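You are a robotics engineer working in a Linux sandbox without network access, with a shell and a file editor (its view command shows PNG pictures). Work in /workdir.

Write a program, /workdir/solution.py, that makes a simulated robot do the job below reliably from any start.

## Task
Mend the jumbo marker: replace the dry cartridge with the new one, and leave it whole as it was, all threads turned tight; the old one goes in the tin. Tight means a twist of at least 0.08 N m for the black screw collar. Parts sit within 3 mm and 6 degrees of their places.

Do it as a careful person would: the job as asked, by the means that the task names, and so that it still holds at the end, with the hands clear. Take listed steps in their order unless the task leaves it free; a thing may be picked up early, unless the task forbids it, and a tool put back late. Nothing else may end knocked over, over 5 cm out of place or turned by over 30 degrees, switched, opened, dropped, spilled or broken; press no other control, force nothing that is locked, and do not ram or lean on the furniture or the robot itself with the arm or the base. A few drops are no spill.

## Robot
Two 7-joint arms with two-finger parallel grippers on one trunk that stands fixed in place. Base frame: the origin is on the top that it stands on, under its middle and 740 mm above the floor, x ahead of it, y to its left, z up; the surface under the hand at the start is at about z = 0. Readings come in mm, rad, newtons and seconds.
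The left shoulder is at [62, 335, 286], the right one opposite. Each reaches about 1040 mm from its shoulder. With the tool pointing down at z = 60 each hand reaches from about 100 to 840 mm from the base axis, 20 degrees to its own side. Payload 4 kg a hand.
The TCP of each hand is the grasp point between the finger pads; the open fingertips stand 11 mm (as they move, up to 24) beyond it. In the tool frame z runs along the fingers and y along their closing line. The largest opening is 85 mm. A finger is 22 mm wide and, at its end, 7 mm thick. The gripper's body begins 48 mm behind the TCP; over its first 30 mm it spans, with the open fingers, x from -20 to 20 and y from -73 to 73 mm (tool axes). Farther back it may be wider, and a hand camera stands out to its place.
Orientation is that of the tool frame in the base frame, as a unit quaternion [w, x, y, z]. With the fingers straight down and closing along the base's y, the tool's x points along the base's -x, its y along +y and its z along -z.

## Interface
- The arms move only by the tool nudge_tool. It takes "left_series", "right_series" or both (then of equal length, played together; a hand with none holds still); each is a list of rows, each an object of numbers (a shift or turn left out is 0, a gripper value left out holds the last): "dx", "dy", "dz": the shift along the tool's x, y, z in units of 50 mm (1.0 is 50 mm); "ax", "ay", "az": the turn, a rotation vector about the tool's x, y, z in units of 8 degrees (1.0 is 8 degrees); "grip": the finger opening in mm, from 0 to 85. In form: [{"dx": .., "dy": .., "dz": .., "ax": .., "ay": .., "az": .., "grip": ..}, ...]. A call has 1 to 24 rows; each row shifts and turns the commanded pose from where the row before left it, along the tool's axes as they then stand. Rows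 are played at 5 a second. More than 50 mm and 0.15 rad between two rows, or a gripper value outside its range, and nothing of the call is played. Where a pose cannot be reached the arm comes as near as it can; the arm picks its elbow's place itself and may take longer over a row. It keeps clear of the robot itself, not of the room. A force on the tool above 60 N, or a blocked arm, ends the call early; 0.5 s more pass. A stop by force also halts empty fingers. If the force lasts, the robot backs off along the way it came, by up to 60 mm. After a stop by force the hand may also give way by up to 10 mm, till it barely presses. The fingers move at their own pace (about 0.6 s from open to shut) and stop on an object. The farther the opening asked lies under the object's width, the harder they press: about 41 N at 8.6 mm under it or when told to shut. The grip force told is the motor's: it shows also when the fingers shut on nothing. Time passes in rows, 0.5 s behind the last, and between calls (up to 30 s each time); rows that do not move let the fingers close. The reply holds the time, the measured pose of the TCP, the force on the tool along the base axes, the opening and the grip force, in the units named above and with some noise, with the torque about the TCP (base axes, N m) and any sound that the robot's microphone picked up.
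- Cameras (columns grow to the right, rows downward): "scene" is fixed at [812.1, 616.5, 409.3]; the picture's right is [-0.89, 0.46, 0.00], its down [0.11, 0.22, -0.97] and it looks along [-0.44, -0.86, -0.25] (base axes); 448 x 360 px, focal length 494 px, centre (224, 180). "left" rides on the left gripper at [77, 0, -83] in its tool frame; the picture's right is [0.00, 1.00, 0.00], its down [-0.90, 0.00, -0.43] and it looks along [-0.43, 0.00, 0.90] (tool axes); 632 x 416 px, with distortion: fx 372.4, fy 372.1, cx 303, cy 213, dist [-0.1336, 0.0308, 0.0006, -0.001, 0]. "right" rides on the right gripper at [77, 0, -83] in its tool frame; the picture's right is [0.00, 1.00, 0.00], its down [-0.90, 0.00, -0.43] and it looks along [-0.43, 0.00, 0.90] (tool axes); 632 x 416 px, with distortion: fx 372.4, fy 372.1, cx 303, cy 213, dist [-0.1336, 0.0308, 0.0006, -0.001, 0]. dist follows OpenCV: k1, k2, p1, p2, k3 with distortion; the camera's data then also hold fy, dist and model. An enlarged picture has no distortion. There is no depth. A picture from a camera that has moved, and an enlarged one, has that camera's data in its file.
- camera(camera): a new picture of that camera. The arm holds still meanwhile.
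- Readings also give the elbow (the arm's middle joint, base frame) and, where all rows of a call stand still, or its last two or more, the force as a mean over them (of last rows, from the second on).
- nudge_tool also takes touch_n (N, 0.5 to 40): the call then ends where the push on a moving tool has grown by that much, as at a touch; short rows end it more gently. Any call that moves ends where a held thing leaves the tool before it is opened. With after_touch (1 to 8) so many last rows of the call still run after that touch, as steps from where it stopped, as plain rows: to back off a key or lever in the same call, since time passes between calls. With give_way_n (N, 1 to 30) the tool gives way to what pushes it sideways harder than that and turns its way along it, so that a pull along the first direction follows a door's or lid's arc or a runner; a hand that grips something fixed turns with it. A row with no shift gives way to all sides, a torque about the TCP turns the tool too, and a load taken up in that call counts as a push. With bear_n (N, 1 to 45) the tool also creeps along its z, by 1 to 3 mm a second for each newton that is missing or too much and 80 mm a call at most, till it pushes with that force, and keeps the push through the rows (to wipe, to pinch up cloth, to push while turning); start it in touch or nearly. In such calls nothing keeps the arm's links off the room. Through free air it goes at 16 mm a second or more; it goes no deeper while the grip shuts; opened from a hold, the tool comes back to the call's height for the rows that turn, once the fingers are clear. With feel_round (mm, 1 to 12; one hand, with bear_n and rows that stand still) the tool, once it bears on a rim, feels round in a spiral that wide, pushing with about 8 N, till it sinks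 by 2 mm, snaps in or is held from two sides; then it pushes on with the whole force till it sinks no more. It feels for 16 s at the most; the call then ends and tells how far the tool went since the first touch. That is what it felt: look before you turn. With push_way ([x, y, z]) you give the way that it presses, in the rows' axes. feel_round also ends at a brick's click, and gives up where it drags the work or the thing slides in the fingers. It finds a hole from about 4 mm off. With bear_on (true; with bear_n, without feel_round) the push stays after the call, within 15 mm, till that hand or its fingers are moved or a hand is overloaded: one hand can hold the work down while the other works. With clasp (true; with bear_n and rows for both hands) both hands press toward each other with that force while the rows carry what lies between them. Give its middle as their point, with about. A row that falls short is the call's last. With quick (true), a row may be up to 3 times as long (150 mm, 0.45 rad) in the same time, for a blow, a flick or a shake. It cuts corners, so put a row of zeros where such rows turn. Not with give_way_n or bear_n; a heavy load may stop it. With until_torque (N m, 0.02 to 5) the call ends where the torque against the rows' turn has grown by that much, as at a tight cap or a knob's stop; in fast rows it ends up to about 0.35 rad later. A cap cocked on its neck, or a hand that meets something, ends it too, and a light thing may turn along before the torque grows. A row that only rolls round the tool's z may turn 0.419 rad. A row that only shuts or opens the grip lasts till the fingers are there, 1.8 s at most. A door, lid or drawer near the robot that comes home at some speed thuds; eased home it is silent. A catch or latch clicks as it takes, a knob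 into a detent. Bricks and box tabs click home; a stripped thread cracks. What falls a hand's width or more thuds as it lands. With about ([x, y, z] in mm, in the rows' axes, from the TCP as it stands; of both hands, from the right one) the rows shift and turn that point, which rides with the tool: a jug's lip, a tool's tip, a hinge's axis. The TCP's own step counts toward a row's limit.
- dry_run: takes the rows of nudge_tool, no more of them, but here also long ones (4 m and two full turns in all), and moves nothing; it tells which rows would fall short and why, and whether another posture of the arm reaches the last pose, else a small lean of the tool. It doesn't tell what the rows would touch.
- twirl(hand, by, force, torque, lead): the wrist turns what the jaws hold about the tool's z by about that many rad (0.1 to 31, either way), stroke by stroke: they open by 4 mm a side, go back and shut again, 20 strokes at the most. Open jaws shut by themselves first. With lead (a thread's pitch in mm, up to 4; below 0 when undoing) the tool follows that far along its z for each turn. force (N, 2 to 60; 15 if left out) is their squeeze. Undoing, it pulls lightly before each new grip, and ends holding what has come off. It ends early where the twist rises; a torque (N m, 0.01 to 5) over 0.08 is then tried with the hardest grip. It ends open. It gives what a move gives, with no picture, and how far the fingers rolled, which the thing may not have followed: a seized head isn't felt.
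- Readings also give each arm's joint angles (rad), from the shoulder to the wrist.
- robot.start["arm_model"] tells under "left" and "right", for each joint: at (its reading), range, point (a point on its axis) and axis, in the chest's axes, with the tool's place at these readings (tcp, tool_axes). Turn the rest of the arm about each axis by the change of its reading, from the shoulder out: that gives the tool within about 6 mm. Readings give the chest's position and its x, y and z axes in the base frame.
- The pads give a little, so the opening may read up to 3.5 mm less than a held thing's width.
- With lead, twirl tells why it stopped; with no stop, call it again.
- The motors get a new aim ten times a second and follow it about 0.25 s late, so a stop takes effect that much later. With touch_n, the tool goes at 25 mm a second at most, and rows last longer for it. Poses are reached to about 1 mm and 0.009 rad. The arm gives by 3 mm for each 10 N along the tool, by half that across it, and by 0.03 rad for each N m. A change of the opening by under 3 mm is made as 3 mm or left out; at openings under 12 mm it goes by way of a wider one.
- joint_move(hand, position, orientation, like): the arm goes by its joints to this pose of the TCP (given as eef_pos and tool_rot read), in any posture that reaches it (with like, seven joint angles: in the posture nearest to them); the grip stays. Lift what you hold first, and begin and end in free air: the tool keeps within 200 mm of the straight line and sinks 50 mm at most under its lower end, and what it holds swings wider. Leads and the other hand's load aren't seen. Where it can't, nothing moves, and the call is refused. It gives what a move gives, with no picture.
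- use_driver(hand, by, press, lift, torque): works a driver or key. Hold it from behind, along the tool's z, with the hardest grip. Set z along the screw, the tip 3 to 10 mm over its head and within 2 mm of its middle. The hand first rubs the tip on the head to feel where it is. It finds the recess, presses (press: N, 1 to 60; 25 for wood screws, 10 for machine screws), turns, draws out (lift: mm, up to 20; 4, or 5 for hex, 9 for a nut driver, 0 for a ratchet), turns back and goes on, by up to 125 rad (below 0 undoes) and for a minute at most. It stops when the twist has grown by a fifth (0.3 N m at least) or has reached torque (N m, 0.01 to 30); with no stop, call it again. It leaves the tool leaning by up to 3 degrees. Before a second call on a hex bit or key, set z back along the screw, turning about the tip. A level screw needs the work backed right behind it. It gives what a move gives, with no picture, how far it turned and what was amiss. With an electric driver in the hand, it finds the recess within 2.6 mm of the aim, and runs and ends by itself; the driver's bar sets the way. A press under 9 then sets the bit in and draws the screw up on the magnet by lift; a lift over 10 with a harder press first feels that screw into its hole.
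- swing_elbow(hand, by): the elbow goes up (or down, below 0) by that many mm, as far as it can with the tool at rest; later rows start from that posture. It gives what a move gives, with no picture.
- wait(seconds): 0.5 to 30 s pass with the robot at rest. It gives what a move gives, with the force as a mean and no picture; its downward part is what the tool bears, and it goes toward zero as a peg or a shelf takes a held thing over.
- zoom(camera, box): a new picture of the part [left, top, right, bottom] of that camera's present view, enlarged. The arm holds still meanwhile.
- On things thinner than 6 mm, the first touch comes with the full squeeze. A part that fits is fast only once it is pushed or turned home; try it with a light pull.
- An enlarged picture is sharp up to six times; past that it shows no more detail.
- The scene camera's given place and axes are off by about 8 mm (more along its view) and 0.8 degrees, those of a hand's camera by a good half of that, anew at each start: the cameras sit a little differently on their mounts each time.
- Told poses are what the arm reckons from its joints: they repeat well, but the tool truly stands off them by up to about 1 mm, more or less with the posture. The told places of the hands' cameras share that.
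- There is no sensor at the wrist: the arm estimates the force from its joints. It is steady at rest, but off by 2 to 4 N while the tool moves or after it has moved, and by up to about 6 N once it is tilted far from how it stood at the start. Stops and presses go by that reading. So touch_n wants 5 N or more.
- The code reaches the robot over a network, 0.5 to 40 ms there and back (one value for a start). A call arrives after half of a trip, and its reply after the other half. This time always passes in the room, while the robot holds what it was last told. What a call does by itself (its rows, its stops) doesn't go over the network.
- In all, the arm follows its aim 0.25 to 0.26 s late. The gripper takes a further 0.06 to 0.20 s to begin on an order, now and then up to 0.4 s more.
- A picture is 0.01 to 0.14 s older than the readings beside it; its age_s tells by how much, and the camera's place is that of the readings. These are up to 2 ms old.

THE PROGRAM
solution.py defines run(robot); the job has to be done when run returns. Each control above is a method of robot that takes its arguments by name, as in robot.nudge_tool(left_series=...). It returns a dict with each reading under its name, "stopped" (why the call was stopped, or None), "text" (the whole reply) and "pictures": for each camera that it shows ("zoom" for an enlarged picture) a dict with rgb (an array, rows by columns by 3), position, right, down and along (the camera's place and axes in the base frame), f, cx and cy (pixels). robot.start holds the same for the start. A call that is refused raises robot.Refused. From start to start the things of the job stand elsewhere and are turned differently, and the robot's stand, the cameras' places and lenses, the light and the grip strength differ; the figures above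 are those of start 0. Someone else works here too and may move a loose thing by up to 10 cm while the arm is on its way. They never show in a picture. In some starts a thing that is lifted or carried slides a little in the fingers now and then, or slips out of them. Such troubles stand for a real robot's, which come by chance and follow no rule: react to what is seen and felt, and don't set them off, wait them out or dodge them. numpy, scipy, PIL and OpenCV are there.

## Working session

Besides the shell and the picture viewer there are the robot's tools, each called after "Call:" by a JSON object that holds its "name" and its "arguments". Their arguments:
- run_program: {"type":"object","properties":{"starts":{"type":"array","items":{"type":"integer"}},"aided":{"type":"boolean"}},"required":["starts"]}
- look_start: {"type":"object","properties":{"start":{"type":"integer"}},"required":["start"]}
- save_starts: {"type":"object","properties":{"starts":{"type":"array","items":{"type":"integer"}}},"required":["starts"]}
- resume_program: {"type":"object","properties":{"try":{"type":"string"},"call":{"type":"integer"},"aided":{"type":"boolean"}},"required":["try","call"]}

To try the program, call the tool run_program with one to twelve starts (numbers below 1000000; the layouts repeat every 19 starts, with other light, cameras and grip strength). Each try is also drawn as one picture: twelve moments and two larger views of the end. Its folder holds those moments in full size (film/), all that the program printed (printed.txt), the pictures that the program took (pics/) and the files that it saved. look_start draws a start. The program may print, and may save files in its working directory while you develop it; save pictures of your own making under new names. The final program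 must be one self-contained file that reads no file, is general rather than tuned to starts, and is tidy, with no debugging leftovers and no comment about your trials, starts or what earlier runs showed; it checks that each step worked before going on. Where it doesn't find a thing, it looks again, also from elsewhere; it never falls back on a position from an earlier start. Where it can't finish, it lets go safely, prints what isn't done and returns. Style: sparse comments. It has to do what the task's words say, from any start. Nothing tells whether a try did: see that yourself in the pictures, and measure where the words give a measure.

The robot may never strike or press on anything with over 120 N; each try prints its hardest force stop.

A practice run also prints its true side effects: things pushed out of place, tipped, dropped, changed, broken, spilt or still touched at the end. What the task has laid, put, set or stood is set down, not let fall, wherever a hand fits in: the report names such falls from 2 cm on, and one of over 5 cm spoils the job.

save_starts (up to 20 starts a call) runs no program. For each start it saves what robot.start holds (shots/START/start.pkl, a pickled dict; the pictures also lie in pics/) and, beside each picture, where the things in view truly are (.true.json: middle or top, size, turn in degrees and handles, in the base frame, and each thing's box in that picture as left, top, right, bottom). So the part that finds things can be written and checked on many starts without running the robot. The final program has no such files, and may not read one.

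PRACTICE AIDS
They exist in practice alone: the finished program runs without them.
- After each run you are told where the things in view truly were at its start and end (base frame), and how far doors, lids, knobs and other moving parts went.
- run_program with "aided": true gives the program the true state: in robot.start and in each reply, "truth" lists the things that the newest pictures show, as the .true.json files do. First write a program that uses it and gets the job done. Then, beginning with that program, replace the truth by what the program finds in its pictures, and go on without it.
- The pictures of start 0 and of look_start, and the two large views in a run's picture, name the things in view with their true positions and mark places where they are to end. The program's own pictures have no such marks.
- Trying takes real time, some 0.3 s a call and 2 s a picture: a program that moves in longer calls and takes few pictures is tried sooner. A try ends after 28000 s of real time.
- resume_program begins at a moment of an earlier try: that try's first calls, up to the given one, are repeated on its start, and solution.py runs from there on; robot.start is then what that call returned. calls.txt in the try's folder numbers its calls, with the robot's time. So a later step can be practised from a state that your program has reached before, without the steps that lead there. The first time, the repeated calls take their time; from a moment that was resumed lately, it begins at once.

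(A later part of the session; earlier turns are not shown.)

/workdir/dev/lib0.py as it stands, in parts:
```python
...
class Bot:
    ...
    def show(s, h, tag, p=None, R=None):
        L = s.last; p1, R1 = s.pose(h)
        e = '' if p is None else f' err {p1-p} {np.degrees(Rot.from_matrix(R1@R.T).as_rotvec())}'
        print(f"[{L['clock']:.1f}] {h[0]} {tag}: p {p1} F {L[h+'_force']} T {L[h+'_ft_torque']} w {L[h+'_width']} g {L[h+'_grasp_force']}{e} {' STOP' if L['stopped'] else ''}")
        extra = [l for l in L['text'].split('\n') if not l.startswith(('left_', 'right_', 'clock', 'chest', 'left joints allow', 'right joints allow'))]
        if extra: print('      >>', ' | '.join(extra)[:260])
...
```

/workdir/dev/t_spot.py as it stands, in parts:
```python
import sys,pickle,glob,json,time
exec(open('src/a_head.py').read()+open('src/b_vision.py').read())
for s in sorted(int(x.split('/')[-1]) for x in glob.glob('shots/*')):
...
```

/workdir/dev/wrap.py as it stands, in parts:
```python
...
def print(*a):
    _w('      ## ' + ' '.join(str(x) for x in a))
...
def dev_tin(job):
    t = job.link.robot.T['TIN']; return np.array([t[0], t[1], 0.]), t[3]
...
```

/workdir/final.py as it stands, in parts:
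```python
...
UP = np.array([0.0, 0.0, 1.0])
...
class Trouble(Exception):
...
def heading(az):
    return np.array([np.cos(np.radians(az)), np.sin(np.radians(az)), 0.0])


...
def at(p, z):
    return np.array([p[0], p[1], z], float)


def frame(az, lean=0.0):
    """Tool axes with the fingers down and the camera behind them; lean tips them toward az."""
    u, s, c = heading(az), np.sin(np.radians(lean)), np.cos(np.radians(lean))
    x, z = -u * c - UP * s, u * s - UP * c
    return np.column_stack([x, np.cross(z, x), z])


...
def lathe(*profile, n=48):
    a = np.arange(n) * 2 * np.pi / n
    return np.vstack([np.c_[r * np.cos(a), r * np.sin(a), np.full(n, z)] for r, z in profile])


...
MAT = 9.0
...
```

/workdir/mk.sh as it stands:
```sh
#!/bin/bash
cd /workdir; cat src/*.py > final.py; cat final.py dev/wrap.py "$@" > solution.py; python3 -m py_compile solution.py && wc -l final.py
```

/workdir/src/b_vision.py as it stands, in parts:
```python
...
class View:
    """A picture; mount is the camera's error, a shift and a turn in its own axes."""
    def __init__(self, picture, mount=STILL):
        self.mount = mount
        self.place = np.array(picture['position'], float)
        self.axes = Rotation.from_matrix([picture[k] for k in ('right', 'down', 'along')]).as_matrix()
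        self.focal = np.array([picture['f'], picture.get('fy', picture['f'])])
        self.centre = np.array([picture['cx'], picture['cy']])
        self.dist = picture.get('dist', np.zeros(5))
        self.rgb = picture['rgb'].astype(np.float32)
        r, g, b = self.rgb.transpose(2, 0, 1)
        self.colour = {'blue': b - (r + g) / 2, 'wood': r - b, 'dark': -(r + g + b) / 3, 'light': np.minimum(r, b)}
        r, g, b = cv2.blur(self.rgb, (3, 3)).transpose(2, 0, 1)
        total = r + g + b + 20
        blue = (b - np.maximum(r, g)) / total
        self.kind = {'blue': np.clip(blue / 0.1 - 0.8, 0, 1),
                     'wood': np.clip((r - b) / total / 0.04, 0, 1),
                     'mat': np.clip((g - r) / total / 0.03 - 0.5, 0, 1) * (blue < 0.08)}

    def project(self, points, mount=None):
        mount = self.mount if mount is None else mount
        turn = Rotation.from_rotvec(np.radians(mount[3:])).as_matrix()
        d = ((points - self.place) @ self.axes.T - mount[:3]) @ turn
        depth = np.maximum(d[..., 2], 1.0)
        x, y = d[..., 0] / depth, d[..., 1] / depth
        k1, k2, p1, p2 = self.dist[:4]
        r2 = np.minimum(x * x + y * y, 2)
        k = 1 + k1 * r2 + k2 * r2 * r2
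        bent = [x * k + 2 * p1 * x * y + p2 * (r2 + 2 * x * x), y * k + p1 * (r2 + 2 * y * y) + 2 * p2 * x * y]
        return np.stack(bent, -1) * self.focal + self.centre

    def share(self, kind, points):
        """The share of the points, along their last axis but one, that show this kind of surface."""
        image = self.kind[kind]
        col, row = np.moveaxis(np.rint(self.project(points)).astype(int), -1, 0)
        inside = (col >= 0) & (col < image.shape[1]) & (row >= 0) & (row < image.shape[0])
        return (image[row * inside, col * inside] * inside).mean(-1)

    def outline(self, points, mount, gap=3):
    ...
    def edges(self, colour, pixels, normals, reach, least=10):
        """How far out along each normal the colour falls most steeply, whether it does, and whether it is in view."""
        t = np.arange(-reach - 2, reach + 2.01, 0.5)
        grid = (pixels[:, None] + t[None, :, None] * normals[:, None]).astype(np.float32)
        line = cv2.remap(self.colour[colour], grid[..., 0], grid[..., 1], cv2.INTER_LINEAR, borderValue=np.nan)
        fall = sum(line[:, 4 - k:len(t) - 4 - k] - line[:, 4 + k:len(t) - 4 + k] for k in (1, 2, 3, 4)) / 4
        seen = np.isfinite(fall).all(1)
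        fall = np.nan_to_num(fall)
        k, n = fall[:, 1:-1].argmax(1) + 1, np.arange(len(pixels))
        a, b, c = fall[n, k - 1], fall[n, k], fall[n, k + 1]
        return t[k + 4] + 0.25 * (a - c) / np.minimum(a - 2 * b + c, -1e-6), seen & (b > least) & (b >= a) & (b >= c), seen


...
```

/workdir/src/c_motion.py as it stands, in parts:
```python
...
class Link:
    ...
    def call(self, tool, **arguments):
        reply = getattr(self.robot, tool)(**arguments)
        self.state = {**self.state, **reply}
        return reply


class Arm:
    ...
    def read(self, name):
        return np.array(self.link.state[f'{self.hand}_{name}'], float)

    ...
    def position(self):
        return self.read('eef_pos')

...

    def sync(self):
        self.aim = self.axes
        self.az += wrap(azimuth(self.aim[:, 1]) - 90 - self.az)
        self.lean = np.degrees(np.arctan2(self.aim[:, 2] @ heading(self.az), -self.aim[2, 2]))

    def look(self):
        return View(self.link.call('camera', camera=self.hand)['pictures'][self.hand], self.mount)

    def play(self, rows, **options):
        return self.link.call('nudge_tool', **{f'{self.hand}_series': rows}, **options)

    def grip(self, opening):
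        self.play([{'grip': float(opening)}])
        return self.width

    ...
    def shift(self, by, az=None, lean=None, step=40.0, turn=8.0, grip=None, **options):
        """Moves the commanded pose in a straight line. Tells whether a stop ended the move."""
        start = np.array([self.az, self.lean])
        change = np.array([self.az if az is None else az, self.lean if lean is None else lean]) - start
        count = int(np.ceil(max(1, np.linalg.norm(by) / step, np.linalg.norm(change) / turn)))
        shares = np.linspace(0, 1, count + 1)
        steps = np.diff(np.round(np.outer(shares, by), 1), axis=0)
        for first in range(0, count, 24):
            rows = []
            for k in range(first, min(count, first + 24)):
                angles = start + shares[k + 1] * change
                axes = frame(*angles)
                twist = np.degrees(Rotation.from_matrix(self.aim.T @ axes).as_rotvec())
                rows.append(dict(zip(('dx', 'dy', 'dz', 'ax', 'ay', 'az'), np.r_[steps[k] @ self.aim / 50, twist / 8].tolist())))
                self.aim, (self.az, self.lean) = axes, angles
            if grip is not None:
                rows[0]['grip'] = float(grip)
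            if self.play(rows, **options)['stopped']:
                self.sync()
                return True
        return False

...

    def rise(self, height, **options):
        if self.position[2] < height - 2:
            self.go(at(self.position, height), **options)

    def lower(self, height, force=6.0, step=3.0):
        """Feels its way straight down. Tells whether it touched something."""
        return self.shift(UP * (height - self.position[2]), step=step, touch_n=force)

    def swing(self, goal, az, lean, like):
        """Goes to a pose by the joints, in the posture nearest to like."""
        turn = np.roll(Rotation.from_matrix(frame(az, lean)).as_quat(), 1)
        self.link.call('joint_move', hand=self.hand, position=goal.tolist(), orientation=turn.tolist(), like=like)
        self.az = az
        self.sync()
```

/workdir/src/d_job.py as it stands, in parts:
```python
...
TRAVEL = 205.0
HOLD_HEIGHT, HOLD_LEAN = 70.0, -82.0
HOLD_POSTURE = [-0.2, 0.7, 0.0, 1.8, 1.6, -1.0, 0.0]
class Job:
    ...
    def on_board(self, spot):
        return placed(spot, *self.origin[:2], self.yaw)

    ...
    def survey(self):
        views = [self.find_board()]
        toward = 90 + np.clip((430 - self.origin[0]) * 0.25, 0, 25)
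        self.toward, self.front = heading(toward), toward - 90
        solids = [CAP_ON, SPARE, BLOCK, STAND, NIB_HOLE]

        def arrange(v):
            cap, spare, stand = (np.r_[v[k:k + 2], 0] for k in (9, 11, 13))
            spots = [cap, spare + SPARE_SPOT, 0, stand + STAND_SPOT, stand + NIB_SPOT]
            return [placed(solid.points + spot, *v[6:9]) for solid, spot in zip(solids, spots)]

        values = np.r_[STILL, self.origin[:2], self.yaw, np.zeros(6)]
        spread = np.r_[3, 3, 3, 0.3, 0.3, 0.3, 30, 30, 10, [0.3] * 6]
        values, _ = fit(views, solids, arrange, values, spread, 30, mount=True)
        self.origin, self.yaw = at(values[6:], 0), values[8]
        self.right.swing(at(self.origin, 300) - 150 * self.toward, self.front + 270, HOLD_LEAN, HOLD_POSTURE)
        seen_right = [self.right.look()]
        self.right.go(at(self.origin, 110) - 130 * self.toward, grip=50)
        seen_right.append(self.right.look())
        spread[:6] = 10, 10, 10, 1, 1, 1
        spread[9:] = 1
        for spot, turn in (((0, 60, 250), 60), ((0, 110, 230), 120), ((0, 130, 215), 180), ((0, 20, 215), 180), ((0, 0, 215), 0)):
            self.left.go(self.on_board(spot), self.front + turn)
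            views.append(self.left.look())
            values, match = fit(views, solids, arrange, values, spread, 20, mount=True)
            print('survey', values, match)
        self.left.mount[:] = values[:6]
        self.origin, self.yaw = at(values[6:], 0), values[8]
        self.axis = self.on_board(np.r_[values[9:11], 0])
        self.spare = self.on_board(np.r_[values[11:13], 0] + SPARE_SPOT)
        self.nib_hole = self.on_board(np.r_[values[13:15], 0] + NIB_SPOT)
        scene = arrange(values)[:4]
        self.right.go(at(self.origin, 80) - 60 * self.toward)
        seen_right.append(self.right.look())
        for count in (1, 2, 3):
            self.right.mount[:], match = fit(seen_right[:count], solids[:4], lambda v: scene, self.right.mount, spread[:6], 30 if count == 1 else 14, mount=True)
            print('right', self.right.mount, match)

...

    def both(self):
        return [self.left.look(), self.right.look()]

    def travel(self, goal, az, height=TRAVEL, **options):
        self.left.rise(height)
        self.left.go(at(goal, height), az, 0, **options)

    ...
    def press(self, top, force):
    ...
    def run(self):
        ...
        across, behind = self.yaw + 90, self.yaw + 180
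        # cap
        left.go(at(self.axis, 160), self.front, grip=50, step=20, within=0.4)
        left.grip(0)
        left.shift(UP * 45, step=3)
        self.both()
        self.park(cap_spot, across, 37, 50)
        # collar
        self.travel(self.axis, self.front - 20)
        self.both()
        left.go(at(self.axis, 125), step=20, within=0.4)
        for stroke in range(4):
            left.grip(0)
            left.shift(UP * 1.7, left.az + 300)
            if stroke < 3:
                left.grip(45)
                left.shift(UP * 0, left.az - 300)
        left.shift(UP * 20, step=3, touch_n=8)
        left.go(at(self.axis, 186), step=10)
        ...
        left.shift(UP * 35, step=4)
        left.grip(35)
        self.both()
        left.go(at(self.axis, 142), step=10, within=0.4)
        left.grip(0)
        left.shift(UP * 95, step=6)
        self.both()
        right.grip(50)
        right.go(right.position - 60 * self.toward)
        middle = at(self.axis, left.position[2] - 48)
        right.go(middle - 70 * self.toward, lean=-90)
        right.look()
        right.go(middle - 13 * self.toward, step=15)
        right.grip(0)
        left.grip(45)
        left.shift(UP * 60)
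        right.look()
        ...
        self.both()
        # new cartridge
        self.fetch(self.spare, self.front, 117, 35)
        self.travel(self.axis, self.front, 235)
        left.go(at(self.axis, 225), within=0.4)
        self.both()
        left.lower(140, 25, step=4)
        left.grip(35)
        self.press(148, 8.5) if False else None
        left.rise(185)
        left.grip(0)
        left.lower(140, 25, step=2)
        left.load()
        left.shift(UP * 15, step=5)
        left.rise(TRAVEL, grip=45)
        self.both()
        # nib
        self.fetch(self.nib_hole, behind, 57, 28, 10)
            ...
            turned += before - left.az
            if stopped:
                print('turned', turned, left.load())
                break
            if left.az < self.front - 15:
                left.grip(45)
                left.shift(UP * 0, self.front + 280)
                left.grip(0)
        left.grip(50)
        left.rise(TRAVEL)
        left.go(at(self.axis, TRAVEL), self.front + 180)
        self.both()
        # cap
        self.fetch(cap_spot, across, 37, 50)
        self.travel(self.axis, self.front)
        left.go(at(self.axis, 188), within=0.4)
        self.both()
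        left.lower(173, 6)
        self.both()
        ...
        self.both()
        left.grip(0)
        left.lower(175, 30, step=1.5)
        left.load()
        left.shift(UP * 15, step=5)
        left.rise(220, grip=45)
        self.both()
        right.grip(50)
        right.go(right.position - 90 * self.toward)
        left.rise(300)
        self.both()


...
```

View /workdir/v/m.png

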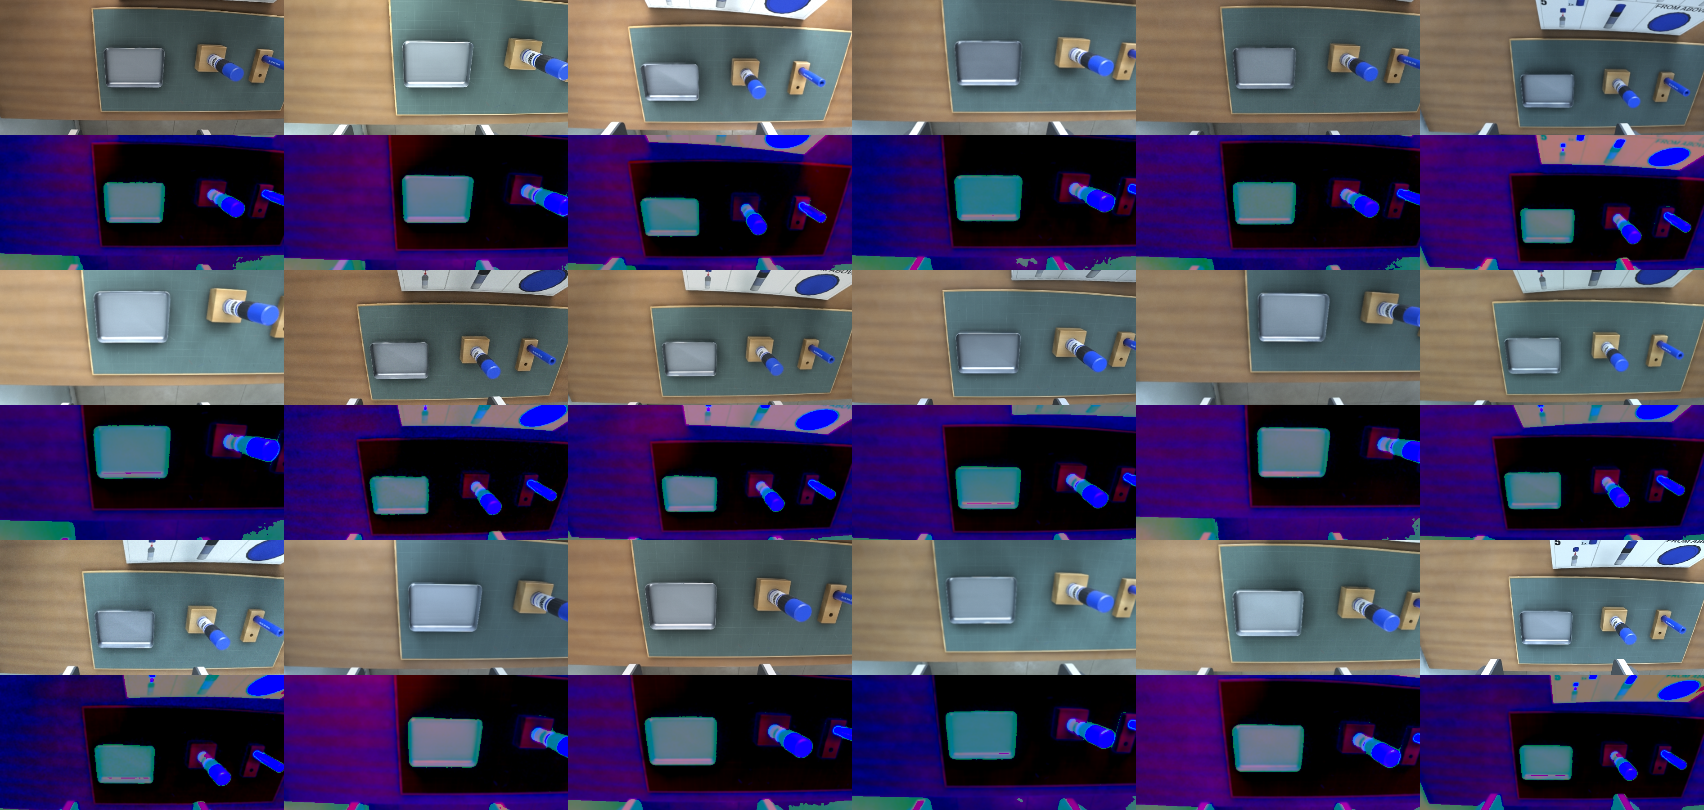

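```bash
cd /workdir; python3 - <<'E'
import re
p='src/b_vision.py'; s=open(p).read()
s=s.replace("""                     'mat': np.clip((g - r) / total / 0.03 - 0.5, 0, 1) * (blue < 0.08)}
""","""                     'mat': np.clip((g - r) / total / 0.03 - 0.5, 0, 1) * (blue < 0.08)}
        self.open = np.ones(total.shape, np.float32)

    def hide(self, points):
        cv2.fillConvexPoly(self.open, cv2.convexHull(np.rint(self.project(points)).astype(np.int32)), 0)

    def sample(self, image, points, outside=0.0):
        pixels = self.project(points).astype(np.float32)
        return cv2.remap(image, pixels[..., 0], pixels[..., 1], cv2.INTER_LINEAR, borderValue=(outside,) * 3)

    def learn_mat(self, points):
        \"\"\"Tells colourless things by their tint against that of the mat, most of which the points must show.\"\"\"
        logs = np.log(cv2.GaussianBlur(self.rgb, (0, 0), 1.5) + 8)
        shown = (self.sample(self.open, points) > 0.99) & (self.sample(self.kind['mat'], points) > 0.5)
        if shown.sum() < 10:
            shown = self.sample(self.open, points) >= 0
        r, g, b = (logs - np.median(self.sample(logs, points)[shown], axis=0)).transpose(2, 0, 1)
        grey = (r + b - 2 * g > 0.07) & (np.abs(r - b) < 0.25)
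        self.kind.update(grey=grey.astype(np.float32), dark=(grey & (g < -0.1)).astype(np.float32),
                         light=(grey & (g > 0)).astype(np.float32))
""")
s=s.replace("        seen = np.isfinite(fall).all(1)\n","        seen = np.isfinite(fall).all(1) & (cv2.remap(self.open, grid[..., 0], grid[..., 1], cv2.INTER_NEAREST)[:, len(t) // 2 - 3:len(t) // 2 + 4] > 0).all(1)\n")
s+='''

def spot_oblong(view, kind, half, height, centre, span):
    """The oblong of this kind and these half sizes that stands out most near centre: score, place and yaw."""
    cell, rim = min(2.5, half[1] / 4), min(14, half[1] + 2)
    ticks = np.arange(-span - half[0] - rim, span + half[0] + rim, cell)
    grid = np.stack(np.meshgrid(centre[0] + ticks, centre[1] + ticks, [height]), -1)[:, :, 0]
    plan = view.sample((2 * view.kind[kind] - 1) * view.open, grid)
    near = np.linalg.norm(grid - at(centre, height), axis=-1) < span
    size = int((np.hypot(*half) + rim) / cell) + 1
    x, y = np.meshgrid(*[np.arange(-size, size + 1) * cell] * 2)
    best = -1.0, None, None
    for yaw in range(0, 180, 4):
        c, s, _ = heading(yaw)
        out = np.maximum(np.abs(x * c + y * s) - half[0], np.abs(y * c - x * s) - half[1])
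        inside, ring = out < 0, (out >= 0) & (out < rim)
        score = cv2.filter2D(plan, -1, (inside / inside.sum() - ring / ring.sum()) / 2, borderType=cv2.BORDER_CONSTANT) * near
        if score.max() > best[0]:
            best = score.max(), grid.reshape(-1, 3)[score.argmax()], yaw
    return best
'''
open(p,'w').write(s)

p='src/c_motion.py'; s=open(p).read()
s=s.replace("""    def sync(self):
        self.aim = self.axes
""","""    def sync(self):
        self.goal, self.aim = self.position, self.axes
""")
s=s.replace("""        return View(self.link.call('camera', camera=self.hand)['pictures'][self.hand], self.mount)
""","""        view = View(self.link.call('camera', camera=self.hand)['pictures'][self.hand], self.mount)
        tip = 24.5 - 12 * (self.width / 85) ** 2
        for side in (-1, 1):
            for x, inner, outer, back, front in ((12, 0, 9, -20, tip), (15, 0, 20, -32, -12), (20, 0, 34, -70, -28)):
                corners = [[i * x, side * (self.width / 2 + y), z] for i in (-1, 1) for y in (inner - 0.5, outer) for z in (back, front)]
                view.hide(self.position + corners @ self.axes.T)
        return view
""")
old=s[s.index("        for first in range(0, count, 24):"):s.index("    def rise(")]
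new='''        origin = self.goal
        for first in range(0, count, 24):
            rows = []
            for k in range(first, min(count, first + 24)):
                angles = start + shares[k + 1] * change
                axes = frame(*angles)
                twist = np.degrees(Rotation.from_matrix(self.aim.T @ axes).as_rotvec())
                rows.append(dict(zip(('dx', 'dy', 'dz', 'ax', 'ay', 'az'), np.r_[steps[k] @ self.aim / 50, twist / 8].tolist())))
                self.goal, self.aim, (self.az, self.lean) = self.goal + steps[k], axes, angles
            if grip is not None:
                rows[0]['grip'] = float(grip)
            if self.play(rows, **options)['stopped']:
                if 'touch_n' in options and not change.any():
                    self.goal = origin + by * ((self.position - origin) @ by) / (by @ by)
                else:
                    self.sync()
                return True
        return False

    def go(self, place, az=None, lean=None, within=2.0, **options):
        """Goes through free air to a pose, and trims what error is left."""
        az, lean = self.az if az is None else az, self.lean if lean is None else lean
        stopped = self.shift(place - self.goal, az, lean, **options)
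        for _ in range(0 if stopped else 4):
            error = place - self.position
            if np.abs(error).max() > 3 or np.degrees(Rotation.from_matrix(self.aim.T @ self.axes).magnitude()) > 1.5:
                self.sync()
                self.shift(error, az, lean, step=15)
            elif np.abs(error).max() > within:
                self.shift(error / 2)
            else:
                return
        if np.linalg.norm(place - self.position) > 3:
            raise Trouble(f'the {self.hand} hand did not get to {np.round(place).tolist()}')

'''
s=s.replace(old,new)
s=s.replace("self.go(at(self.position, height), **options)","self.go(at(self.goal, height), **options)")
s=s.replace("UP * (height - self.position[2])","UP * (height - self.goal[2])")
s=s.replace("def swing(self, goal, az, lean, like)","def swing(self, place, az, lean, like)").replace("position=goal.tolist()","position=place.tolist()")
open(p,'w').write(s)

p='src/d_job.py'; s=open(p).read()
s=s.replace("HOLD_HEIGHT, HOLD_LEAN = 70.0, -82.0","HOLD_HEIGHT, HOLD_LEAN = 80.0, -80.0")
s=s.replace("toward = 90 + np.clip((430 - self.origin[0]) * 0.25, 0, 25)","toward = 105")
s=s.replace("self.right.go(at(self.origin, 110) - 130 * self.toward, grip=50)","self.right.go(at(self.origin, 130) - 130 * self.toward, grip=50)")
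s=s.replace("self.right.go(at(self.origin, 80) - 60 * self.toward)","self.right.go(at(self.origin, 95) - 60 * self.toward)")
s=s.replace("self.travel(self.axis, self.front - 20)","self.travel(self.axis, -15)").replace("at(self.axis, 125)","at(self.axis, 127)")
s=s.replace("34, 50","36, 50").replace("186","188")
s=s.replace("""        right.look()
        tin, tin_yaw = dev_tin(self)
        delta""","""        tin, tin_yaw = self.find_tin(tin)
        delta""")
s=s.replace("""        right.look()
        tin, tin_yaw = dev_tin(self)
        right.go(at(tin, 120))""","""        tin, tin_yaw = self.find_tin(tin)
        right.go(at(tin, 120))""")
s=s.replace("    def both(self):","""    def find_tin(self, near):
        view = self.right.look()
        view.hide(self.right.position + lathe((12, -70), (12, 70))[:, ::-1] @ self.right.axes.T + 13 * self.right.axes[:, 2])
        view.learn_mat(self.on_board(np.stack(np.meshgrid(np.arange(-110, 171, 10), np.arange(-300, 301, 10), [MAT]), -1)[:, :, 0]))
        score, place, yaw = spot_oblong(view, 'grey', (80, 55), 36, near, 140)
        print('tin', score, place, yaw)
        return place, yaw

    def both(self):""")
old=s[s.index("        left.go(at(self.axis, 188), self.front + 280"):s.index("        left.grip(50)\n        left.rise(TRAVEL)\n        left.go(at(self.axis, TRAVEL), self.front + 180)")]
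new='''        left.go(at(self.axis, 188), 285, within=0.4)
        left.lower(126, 5, step=3)
        for stroke in range(3):
            left.grip(0)
            left.shift(-UP * 1.6, left.az - 290, until_torque=0.5)
            left.grip(45)
            left.shift(UP * 0, 285 if stroke < 2 else 200)
        for _ in range(4):
            reply = self.link.call('twirl', hand='left', by=8.0, force=15, torque=0.2, lead=2)
            left.sync()
            if reply['fingers rolled'] < 0.2:
                break
'''
s=s.replace(old,new).replace("        self.press(148, 8.5) if False else None\n","")
s=s.replace("right.go(right.position - 90 * self.toward)","right.go(right.position - 90 * self.toward + 30 * UP)")
s=s.replace("right.go(right.position - 60 * self.toward)","right.go(right.position - 60 * self.toward + 12 * UP)")
open(p,'w').write(s)
E
grep -A3 "left_elbow'" runs/020_start1/log.txt | head -1 | cut -c380-; ./mk.sh
```

```text
t angles', 'right_elbow', 'chest position', 'chest axes', 'fingers rolled', 'strokes', 'pictures']
610 final.py
```

Call:
{"name": "run_program", "arguments": {"starts": [2,5,12,17,22,27,30,33], "aided": true}}

```text
start 2: the program ran to its end; ended at 445 s after 297 calls; force stops 0; side effects: none; picture: runs/021_start2/film.png
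truly, at the start (base frame, mm): cartridge middle [474.0, 170.0, 69.0], turned 90.0 degrees; black screw collar middle [480.0, 0.0, 122.0], turned 90.0 degrees; jumbo marker cap middle [480.0, 0.0, 150.0], turned 90.0 degrees; tin top [510.0, -210.0, 13.0], turned 90.0 degrees; jumbo marker barrel middle [480.0, 0.0, 63.0], turned 90.0 degrees; tin middle [510.0, -210.0, 23.0], turned 90.0 degrees; refill work board middle [510.0, 0.0, 22.0], turned 90.0 degrees; jumbo marker leaflet middle [231.0, -30.0, 133.0], turned 88.0 degrees
truly, at the end (base frame, mm): black screw collar middle [480.0, -1.0, 122.0], turned -157.0 degrees; jumbo marker cap middle [480.0, -1.0, 150.0], turned 90.0 degrees; dry cartridge middle [502.0, -199.0, 23.0], turned 15.0 degrees; tin top [510.0, -210.0, 13.0], turned 90.0 degrees; jumbo marker barrel middle [480.0, -1.0, 63.0], turned 84.0 degrees; refill work board middle [510.0, 0.0, 22.0], turned 90.0 degrees; tin middle [510.0, -210.0, 23.0], turned 90.0 degrees; jumbo marker leaflet middle [231.0, -30.0, 133.0], turned 88.0 degrees

start 5: the program ran to its end; ended at 444 s after 291 calls; force stops 0; side effects: none; picture: runs/021_start5/film.png
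truly, at the start (base frame, mm): cartridge middle [424.0, 220.0, 69.0], turned 90.0 degrees; black screw collar middle [430.0, 50.0, 122.0], turned 90.0 degrees; jumbo marker cap middle [430.0, 50.0, 150.0], turned 90.0 degrees; tin top [460.0, -160.0, 13.0], turned 90.0 degrees; tin middle [460.0, -160.0, 23.0], turned 90.0 degrees; jumbo marker barrel middle [430.0, 50.0, 63.0], turned 90.0 degrees; refill work board middle [460.0, 50.0, 22.0], turned 90.0 degrees; jumbo marker leaflet middle [183.0, 52.0, 133.0], turned 92.0 degrees
truly, at the end (base frame, mm): black screw collar middle [431.0, 50.0, 122.0], turned -153.0 degrees; jumbo marker cap middle [431.0, 50.0, 150.0], turned 90.0 degrees; dry cartridge middle [457.0, -148.0, 23.0], turned 15.0 degrees; tin top [460.0, -160.0, 13.0], turned 90.0 degrees; jumbo marker barrel middle [431.0, 50.0, 63.0], turned 87.0 degrees; refill work board middle [460.0, 50.0, 22.0], turned 90.0 degrees; tin middle [460.0, -160.0, 23.0], turned 90.0 degrees; jumbo marker leaflet middle [183.0, 52.0, 133.0], turned 92.0 degrees

start 12: the program ran to its end; ended at 457 s after 286 calls; force stops 0; side effects: none; picture: runs/021_start12/film.png
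truly, at the start (base frame, mm): cartridge middle [424.0, 120.0, 69.0], turned 90.0 degrees; black screw collar middle [430.0, -50.0, 122.0], turned 90.0 degrees; jumbo marker cap middle [430.0, -50.0, 150.0], turned 90.0 degrees; tin top [460.0, -260.0, 13.0], turned 90.0 degrees; tin middle [460.0, -260.0, 23.0], turned 90.0 degrees; jumbo marker barrel middle [430.0, -50.0, 63.0], turned 90.0 degrees; jumbo marker leaflet middle [181.0, 7.0, 133.0], turned 93.0 degrees; refill work board middle [460.0, -50.0, 22.0], turned 90.0 degrees
truly, at the end (base frame, mm): black screw collar middle [430.0, -50.0, 122.0], turned 86.0 degrees; jumbo marker cap middle [430.0, -50.0, 150.0], turned 89.0 degrees; dry cartridge middle [463.0, -260.0, 23.0], turned 15.0 degrees; tin top [460.0, -260.0, 13.0], turned 90.0 degrees; jumbo marker barrel middle [430.0, -50.0, 63.0], turned 88.0 degrees; refill work board middle [460.0, -50.0, 22.0], turned 90.0 degrees; tin middle [460.0, -260.0, 23.0], turned 90.0 degrees; jumbo marker leaflet middle [181.0, 7.0, 133.0], turned 93.0 degrees

start 17: the program ran to its end; ended at 441 s after 289 calls; force stops 0; side effects: none; picture: runs/021_start17/film.png
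truly, at the start (base frame, mm): cartridge middle [491.0, 174.0, 69.0], turned 45.0 degrees; black screw collar middle [375.0, 49.0, 122.0], turned 45.0 degrees; jumbo marker cap middle [375.0, 49.0, 150.0], turned 45.0 degrees; tin top [247.0, -120.0, 13.0], turned 45.0 degrees; jumbo marker leaflet middle [273.0, 299.0, 133.0], turned 43.0 degrees; jumbo marker barrel middle [375.0, 49.0, 63.0], turned 45.0 degrees; tin middle [247.0, -120.0, 23.0], turned 45.0 degrees; refill work board middle [396.0, 28.0, 22.0], turned 45.0 degrees
truly, at the end (base frame, mm): black screw collar middle [375.0, 49.0, 122.0], turned 171.0 degrees; jumbo marker cap middle [375.0, 49.0, 150.0], turned 58.0 degrees; dry cartridge middle [253.0, -110.0, 23.0], turned -21.0 degrees; jumbo marker barrel middle [375.0, 49.0, 63.0], turned 37.0 degrees; refill work board middle [396.0, 28.0, 22.0], turned 45.0 degrees; tin middle [247.0, -120.0, 23.0], turned 45.0 degrees; jumbo marker leaflet middle [273.0, 299.0, 133.0], turned 43.0 degrees

start 22: the program ran to its end; ended at 162 s after 99 calls; force stops 0; side effects: jumbo barrel is still touched; picture: runs/021_start22/film.png
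truly, at the start (base frame, mm): cartridge middle [424.0, 170.0, 69.0], turned 90.0 degrees; black screw collar middle [430.0, 0.0, 122.0], turned 90.0 degrees; jumbo marker cap middle [430.0, 0.0, 150.0], turned 90.0 degrees; tin top [460.0, -210.0, 13.0], turned 90.0 degrees; jumbo marker barrel middle [430.0, 0.0, 63.0], turned 90.0 degrees; jumbo marker leaflet middle [178.0, -26.0, 133.0], turned 93.0 degrees; refill work board middle [460.0, 0.0, 22.0], turned 90.0 degrees; tin middle [460.0, -210.0, 23.0], turned 90.0 degrees
truly, at the end (base frame, mm): cartridge middle [424.0, 170.0, 69.0], turned 90.0 degrees; felt nib middle [463.0, 66.0, 15.0], turned -159.0 degrees; black screw collar middle [555.0, 141.0, 30.0], turned 15.0 degrees; jumbo marker cap middle [500.0, 82.0, 27.0], turned 164.0 degrees; dry cartridge middle [431.0, 0.0, 74.0], turned 90.0 degrees; tin top [460.0, -210.0, 13.0], turned 90.0 degrees; jumbo marker barrel middle [431.0, 0.0, 63.0], turned 90.0 degrees; refill work board middle [460.0, 0.0, 22.0], turned 90.0 degrees; tin middle [460.0, -210.0, 23.0], turned 90.0 degrees; jumbo marker leaflet middle [178.0, -26.0, 133.0], turned 93.0 degrees
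ob(robot).run()
    ~~~~~~~~~~~~~~^^
  File "solution.py", line 500, in run
    self.park(self.nib_hole, behind, 56, 28)
    ~~~~~~~~~^^^^^^^^^^^^^^^^^^^^^^^^^^^^^^^
  File "solution.py", line 439, in park
    self.travel(spot, az)
    ~~~~~~~~~~~^^^^^^^^^^
  File "solution.py", line 436, in travel
    self.left.go(at(goal, height), az, 0, **options)
    ~~~~~~~~~~~~^^^^^^^^^^^^^^^^^^^^^^^^^^^^^^^^^^^^
  File "solution.py", line 339, in go
    raise Trouble(f'the {self.hand} hand did not get to {np.round(place).tolist()}')
<run_path>.Trouble: the left hand did not get to [476.0, 171.0, 205.0]

start 27: the program ran to its end; ended at 451 s after 292 calls; force stops 0; side effects: none; picture: runs/021_start27/film.png
truly, at the start (base frame, mm): cartridge middle [424.0, 170.0, 69.0], turned 90.0 degrees; black screw collar middle [430.0, 0.0, 122.0], turned 90.0 degrees; jumbo marker cap middle [430.0, 0.0, 150.0], turned 90.0 degrees; tin top [460.0, -210.0, 13.0], turned 90.0 degrees; jumbo marker leaflet middle [174.0, -28.0, 133.0], turned 88.0 degrees; jumbo marker barrel middle [430.0, 0.0, 63.0], turned 90.0 degrees; tin middle [460.0, -210.0, 23.0], turned 90.0 degrees; refill work board middle [460.0, 0.0, 22.0], turned 90.0 degrees
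truly, at the end (base frame, mm): black screw collar middle [430.0, 0.0, 122.0], turned -153.0 degrees; jumbo marker cap middle [430.0, 0.0, 150.0], turned 90.0 degrees; dry cartridge middle [459.0, -203.0, 23.0], turned 15.0 degrees; tin top [460.0, -210.0, 13.0], turned 90.0 degrees; jumbo marker barrel middle [430.0, 0.0, 63.0], turned 88.0 degrees; tin middle [460.0, -210.0, 23.0], turned 90.0 degrees; refill work board middle [460.0, 0.0, 22.0], turned 90.0 degrees; jumbo marker leaflet middle [174.0, -28.0, 133.0], turned 88.0 degrees

start 30: the program ran to its end; ended at 453 s after 281 calls; force stops 0; side effects: none; picture: runs/021_start30/film.png
truly, at the start (base frame, mm): cartridge middle [424.0, 220.0, 69.0], turned 90.0 degrees; black screw collar middle [430.0, 50.0, 122.0], turned 90.0 degrees; jumbo marker cap middle [430.0, 50.0, 150.0], turned 90.0 degrees; tin top [460.0, -160.0, 13.0], turned 90.0 degrees; tin middle [460.0, -160.0, 23.0], turned 90.0 degrees; jumbo marker barrel middle [430.0, 50.0, 63.0], turned 90.0 degrees; jumbo marker leaflet middle [179.0, -51.0, 133.0], turned 94.0 degrees; refill work board middle [460.0, 50.0, 22.0], turned 90.0 degrees
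truly, at the end (base frame, mm): black screw collar middle [430.0, 49.0, 122.0], turned 140.0 degrees; jumbo marker cap middle [430.0, 49.0, 150.0], turned 91.0 degrees; dry cartridge middle [457.0, -147.0, 23.0], turned 15.0 degrees; tin top [460.0, -160.0, 13.0], turned 90.0 degrees; jumbo marker barrel middle [430.0, 49.0, 63.0], turned 84.0 degrees; refill work board middle [460.0, 49.0, 22.0], turned 90.0 degrees; tin middle [460.0, -160.0, 23.0], turned 90.0 degrees; jumbo marker leaflet middle [179.0, -51.0, 133.0], turned 94.0 degrees

start 33: the program ran to its end; ended at 426 s after 273 calls; force stops 0; side effects: none; picture: runs/021_start33/film.png
truly, at the start (base frame, mm): cartridge middle [424.0, 170.0, 69.0], turned 90.0 degrees; black screw collar middle [430.0, 0.0, 122.0], turned 90.0 degrees; jumbo marker cap middle [430.0, 0.0, 150.0], turned 90.0 degrees; tin top [460.0, -210.0, 13.0], turned 90.0 degrees; jumbo marker barrel middle [430.0, 0.0, 63.0], turned 90.0 degrees; tin middle [460.0, -210.0, 23.0], turned 90.0 degrees; refill work board middle [460.0, 0.0, 22.0], turned 90.0 degrees; jumbo marker leaflet middle [179.0, 12.0, 133.0], turned 90.0 degrees
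truly, at the end (base frame, mm): black screw collar middle [431.0, 0.0, 122.0], turned -152.0 degrees; jumbo marker cap middle [431.0, 0.0, 150.0], turned 90.0 degrees; dry cartridge middle [460.0, -195.0, 23.0], turned 15.0 degrees; tin top [460.0, -210.0, 13.0], turned 90.0 degrees; jumbo marker barrel middle [431.0, 0.0, 63.0], turned 87.0 degrees; refill work board middle [460.0, 0.0, 22.0], turned 90.0 degrees; tin middle [460.0, -210.0, 23.0], turned 90.0 degrees; jumbo marker leaflet middle [179.0, 12.0, 133.0], turned 90.0 degrees
```

```bash
cd /workdir; tail -32 runs/021_start22/log.txt | head -14 | cut -c1-420; cat > dev/slides.py <<'E'
import re,sys,glob,numpy as np
for f in sys.argv[1:]:
    T={}; prev={}; out=[]
    for l in open(f+'/log.txt'):
        ch={k:np.array(eval(v),float) for k,v in re.findall(r'([A-Z]+)(\([-0-9,]+\))',l.split('{')[-1])} if '{' in l else {}
        T.update(ch)
        m=re.match(r'(\d+) (nud|twi|joi) (\w) t\d+ (\[[^]]*\]) az(\S+) ln(\S+) F(\[[^]]*\]) Tz\S+ w(\S+) g(\S+)',l)
        if not m: continue
        n,h,p,az,ln,F,w,g=int(m[1]),m[3],np.array(eval(m[4])),float(m[5]),float(m[6]),eval(m[7]),float(m[8]),float(m[9])
        if 'heard' in l and not re.search('heard: (pop|snap)',l) or 'left the' in l or 'slip' in l: out.append(f'{n}: '+l.split('>>')[1][:150].strip())
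        a,t=np.radians(az),np.radians(ln); u=np.array([np.cos(a),np.sin(a),0]); z=u*np.sin(t)-[0,0,np.cos(t)]; x=-u*np.cos(t)-[0,0,np.sin(t)]; R=np.c_[x,np.cross(z,x),z]
        if g<8 or w<5: prev.pop(h,None); continue
        cur={k:np.r_[(v[:3]-p)@R,v[4]] for k,v in ch.items() if np.linalg.norm(v[:3]-p)<75 and k in ('CAP','COL','NIB','NEW','DRY')}
        for k,v in cur.items():
            o=prev.get(h,{}).get(k)
            if o is not None and np.linalg.norm(p-o[1])>8 and np.linalg.norm(v[:3]-o[0][:3])<0.6*np.linalg.norm(p-o[1]) and (np.abs(v-o[0])[:3].max()>1.8 or (abs(v[3]-o[0][3])>1.5 and h=='l')): out.append(f'{n}{h} {k} {np.round(o[0],0)}->{np.round(v,0)} F{F[2]}')
            prev.setdefault(h,{})[k]=(v,p)
    print(f,*out,sep='\n   ')
E
python3 dev/slides.py runs/021_*; grep -h "## survey" runs/021_*/log.txt | awk 'NR%5==0' | cut -c1-170;  grep -h "## right" runs/021_*/log.txt | awk 'NR%3==0'; grep -h "## tin" runs/021_*/log.txt; grep -h " twi " runs/021_*/log.txt | sed 's/.*>>//' | cut -c1-100
```

```text
88 cam r
89 nud l t152 [429.6,0.4,156.2] az14.9 ln0.1 F[0.5,0.0,2.4] Tz-0.06 w30.0 g0 oz81.3 oT-0.04 
90 nud l t153 [430.1,1.3,157.5] az14.9 ln0.2 F[1.3,-0.5,2.4] Tz-0.08 w30.0 g0 oz81.3 oT-0.05 
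91 nud l t154 [429.7,0.4,157.5] az14.9 ln0.2 F[1.6,-0.4,2.7] Tz-0.08 w30.0 g0 oz81.3 oT-0.04 
92 nud l t154 [429.7,0.5,157.3] az14.9 ln0.1 F[1.4,-0.2,2.6] Tz-0.07 w30.0 g0 oz81.3 oT-0.03 
93 nud l t155 [430.2,1.5,156.4] az14.9 ln0.1 F[0.6,-0.4,3.3] Tz-0.16 w30.0 g0 oz81.3 oT-0.03 
94 nud l t156 [430.2,1.5,156.5] az14.9 ln0.1 F[0.5,-0.4,3.5] Tz-0.15 w11.5 g17 oz81.3 oT-0.04    {NIB(431,1,138,89,1)}
95 nud l t158 [429.6,1.6,172.4] az14.9 ln0.2 F[1.0,-0.5,0.1] Tz0.04 w11.5 g17 oz81.3 oT-0.07    {NIB(430,1,154,89,1)}
96 cam l
97 cam r
98 nud l t159 [429.7,1.2,205.4] az14.9 ln0.2 F[0.4,-0.2,0.8] Tz-0.1 w11.5 g18 oz81.3 oT-0.05    {NIB(431,1,187,89,1)}
99 nud l t162 [457.6,100.3,205.0] az-248.4 ln-0.1 F[1.0,-1.0,3.0] Tz0.08 w9.1 g0 oz81.3 oT-0.06  >> heard: thud | stopped in row 13 (left hand): the held thing left the tool; the commanded pose is now the measured one   {NIB(463,66,15,-159,89)}
Traceback (most recent call last):
  File "solution.py", line 656, in run
runs/021_start12
   76l COL [-1. -1.  6.  0.]->[-1.  1.  6.  0.] F0.5
runs/021_start17
   164l NEW [-1.  0. 48.  0.]->[-1.  1. 51.  0.] F-1.5
runs/021_start2
runs/021_start22
   99: heard: thud | stopped in row 13 (left hand): the held thing left the tool; the commanded pose is now the measured one   {NIB(463,66,15,-159,89)}
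runs/021_start27
   168l NEW [-0.  0. 48.  0.]->[-0. -0. 58.  0.] F-2.4
runs/021_start30
runs/021_start33
   74l COL [-0. -0.  6.  0.]->[1. 0. 2. 0.] F0.5
   209l COL [-0.  1.  6.  0.]->[-1.  0.  3.  1.] F-0.1
runs/021_start5
   215l COL [-1. -1.  7.  0.]->[-1. -0.  5.  0.] F-2.6
      ## survey [  4.4   -1.08   0.58  -0.08   0.19   0.44 430.11 -49.6   -0.15  -0.12   0.08  -0.18  -0.07  -0.13  -0.04] [0.96 0.99 0.7  0.82 0.84]
      ## survey [ -1.41   1.77  -9.2    0.22   0.15  -0.03 374.47  48.37 -44.9   -0.39   0.25  -0.35   0.33  -0.13   0.05] [0.91 0.94 0.7  0.82 0.86]
      ## survey [ -2.73  -7.05   6.9   -0.06  -0.41   0.33 479.27  -0.47  -0.17  -0.05   0.12  -0.18   0.19  -0.1    0.28] [0.96 0.99 0.69 0.85 0.89]
      ## survey [ -0.06  -0.23  -3.9   -0.25   0.47  -0.03 429.54   0.86  -0.05  -0.     0.1   -0.07  -0.24  -0.01  -0.01] [0.98 0.99 0.67 0.86 0.91]
      ## survey [  2.18  -1.82 -11.78  -0.04   0.14   0.34 429.94  -0.76   0.02   0.1   -0.1   -0.08   0.41  -0.12   0.51] [0.99 1.   0.69 0.84 1.  ]
      ## survey [ -2.12  -4.93  -0.07  -0.22   0.28   0.27 429.56  50.02  -0.11  -0.05   0.24  -0.05   0.04  -0.01  -0.08] [0.97 0.96 0.69 0.85 0.95]
      ## survey [  1.86   1.38  -0.71   0.51  -0.16  -0.02 430.33   0.26  -0.08   0.03  -0.03  -0.12   0.28  -0.15   0.32] [0.99 0.99 0.68 0.83 0.93]
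      ## survey [  2.22  -4.92  -6.31   0.12  -0.11   0.17 429.69  50.48  -0.04   0.19   0.08   0.07   0.05  -0.08   0.18] [0.98 1.   0.68 0.86 0.96]
      ## right [ 1.88 -3.94  2.1   0.21  0.38  0.15] [0.89 0.79 0.76 0.69]
      ## right [-6.68 -2.62  5.75  0.16  0.33 -0.29] [0.73 0.94 0.51 0.57]
      ## right [ 2.53  0.18  3.14 -0.38  0.38  0.09] [0.87 0.81 0.65 0.72]
      ## right [ 1.28  0.64 13.73 -0.05  0.09  0.72] [0.71 0.72 0.68 0.52]
      ## right [-2.99 -1.81  0.31  0.08  0.18 -0.38] [0.76 0.76 0.75 0.68]
      ## right [-4.51  2.1   7.94 -0.01  0.19  0.24] [0.63 0.61 0.51 0.7 ]
      ## right [ 2.1   4.8  -0.52  0.06  0.28  0.18] [0.77 0.77 0.71 0.68]
      ## right [ 0.3   1.07 -1.93 -0.51  0.32 -0.21] [0.93 0.8  0.78 0.7 ]
      ## tin 0.58751196 [ 460.55 -258.68   36.  ] 92
      ## tin 0.5961604 [ 461.55 -257.68   36.  ] 92
      ## tin 0.6438959 [ 245.99 -120.56   36.  ] 44
      ## tin 0.57713866 [ 249.49 -119.56   36.  ] 44
      ## tin 0.57673955 [ 509.66 -209.56   36.  ] 92
      ## tin 0.55181587 [ 508.16 -211.06   36.  ] 88
      ## tin 0.58360654 [ 461.   -209.75   36.  ] 92
      ## tin 0.5532041 [ 459.5  -208.75   36.  ] 92
      ## tin 0.5384978 [ 460.15 -159.04   36.  ] 92
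      ## tin 0.5145661 [ 458.65 -158.04   36.  ] 88
      ## tin 0.5778644 [ 461.03 -208.78   36.  ] 92
      ## tin 0.54057145 [ 462.03 -207.78   36.  ] 88
      ## tin 0.58924645 [ 460.53 -158.54   36.  ] 92
      ## tin 0.5430699 [ 459.03 -160.04   36.  ] 88
 fingers rolled: 5.655 | strokes: 4 | stopped: the twist at the wrist rose to the torque asked for  
 fingers rolled: 0.035 | strokes: 2 | stopped: the twist at the wrist rose to the torque asked for  
 fingers rolled: 3.386 | strokes: 3 | stopped: the twist at the wrist rose to the torque asked for  
 fingers rolled: 0.035 | strokes: 2 | stopped: the twist at the wrist rose to the torque asked for  
 fingers rolled: 3.735 | strokes: 3 | stopped: the twist at the wrist rose to the torque asked for  
 fingers rolled: 0.017 | strokes: 2 | stopped: the twist at the wrist rose to the torque asked for  
 fingers rolled: 3.683 | strokes: 3 | stopped: the twist at the wrist rose to the torque asked for  
 fingers rolled: 0.017 | strokes: 2 | stopped: the twist at the wrist rose to the torque asked for  
 fingers rolled: 4.73 | strokes: 4 | stopped: the twist at the wrist rose to the torque asked for   
 fingers rolled: 0.017 | strokes: 2 | stopped: the twist at the wrist rose to the torque asked for  
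 fingers rolled: 3.683 | strokes: 3 | stopped: the twist at the wrist rose to the torque asked for  
 fingers rolled: 0.017 | strokes: 2 | stopped: the twist at the wrist rose to the torque asked for  
 fingers rolled: 3.683 | strokes: 3 | stopped: the twist at the wrist rose to the torque asked for  
 fingers rolled: 0.017 | strokes: 2 | stopped: the twist at the wrist rose to the torque asked for
```

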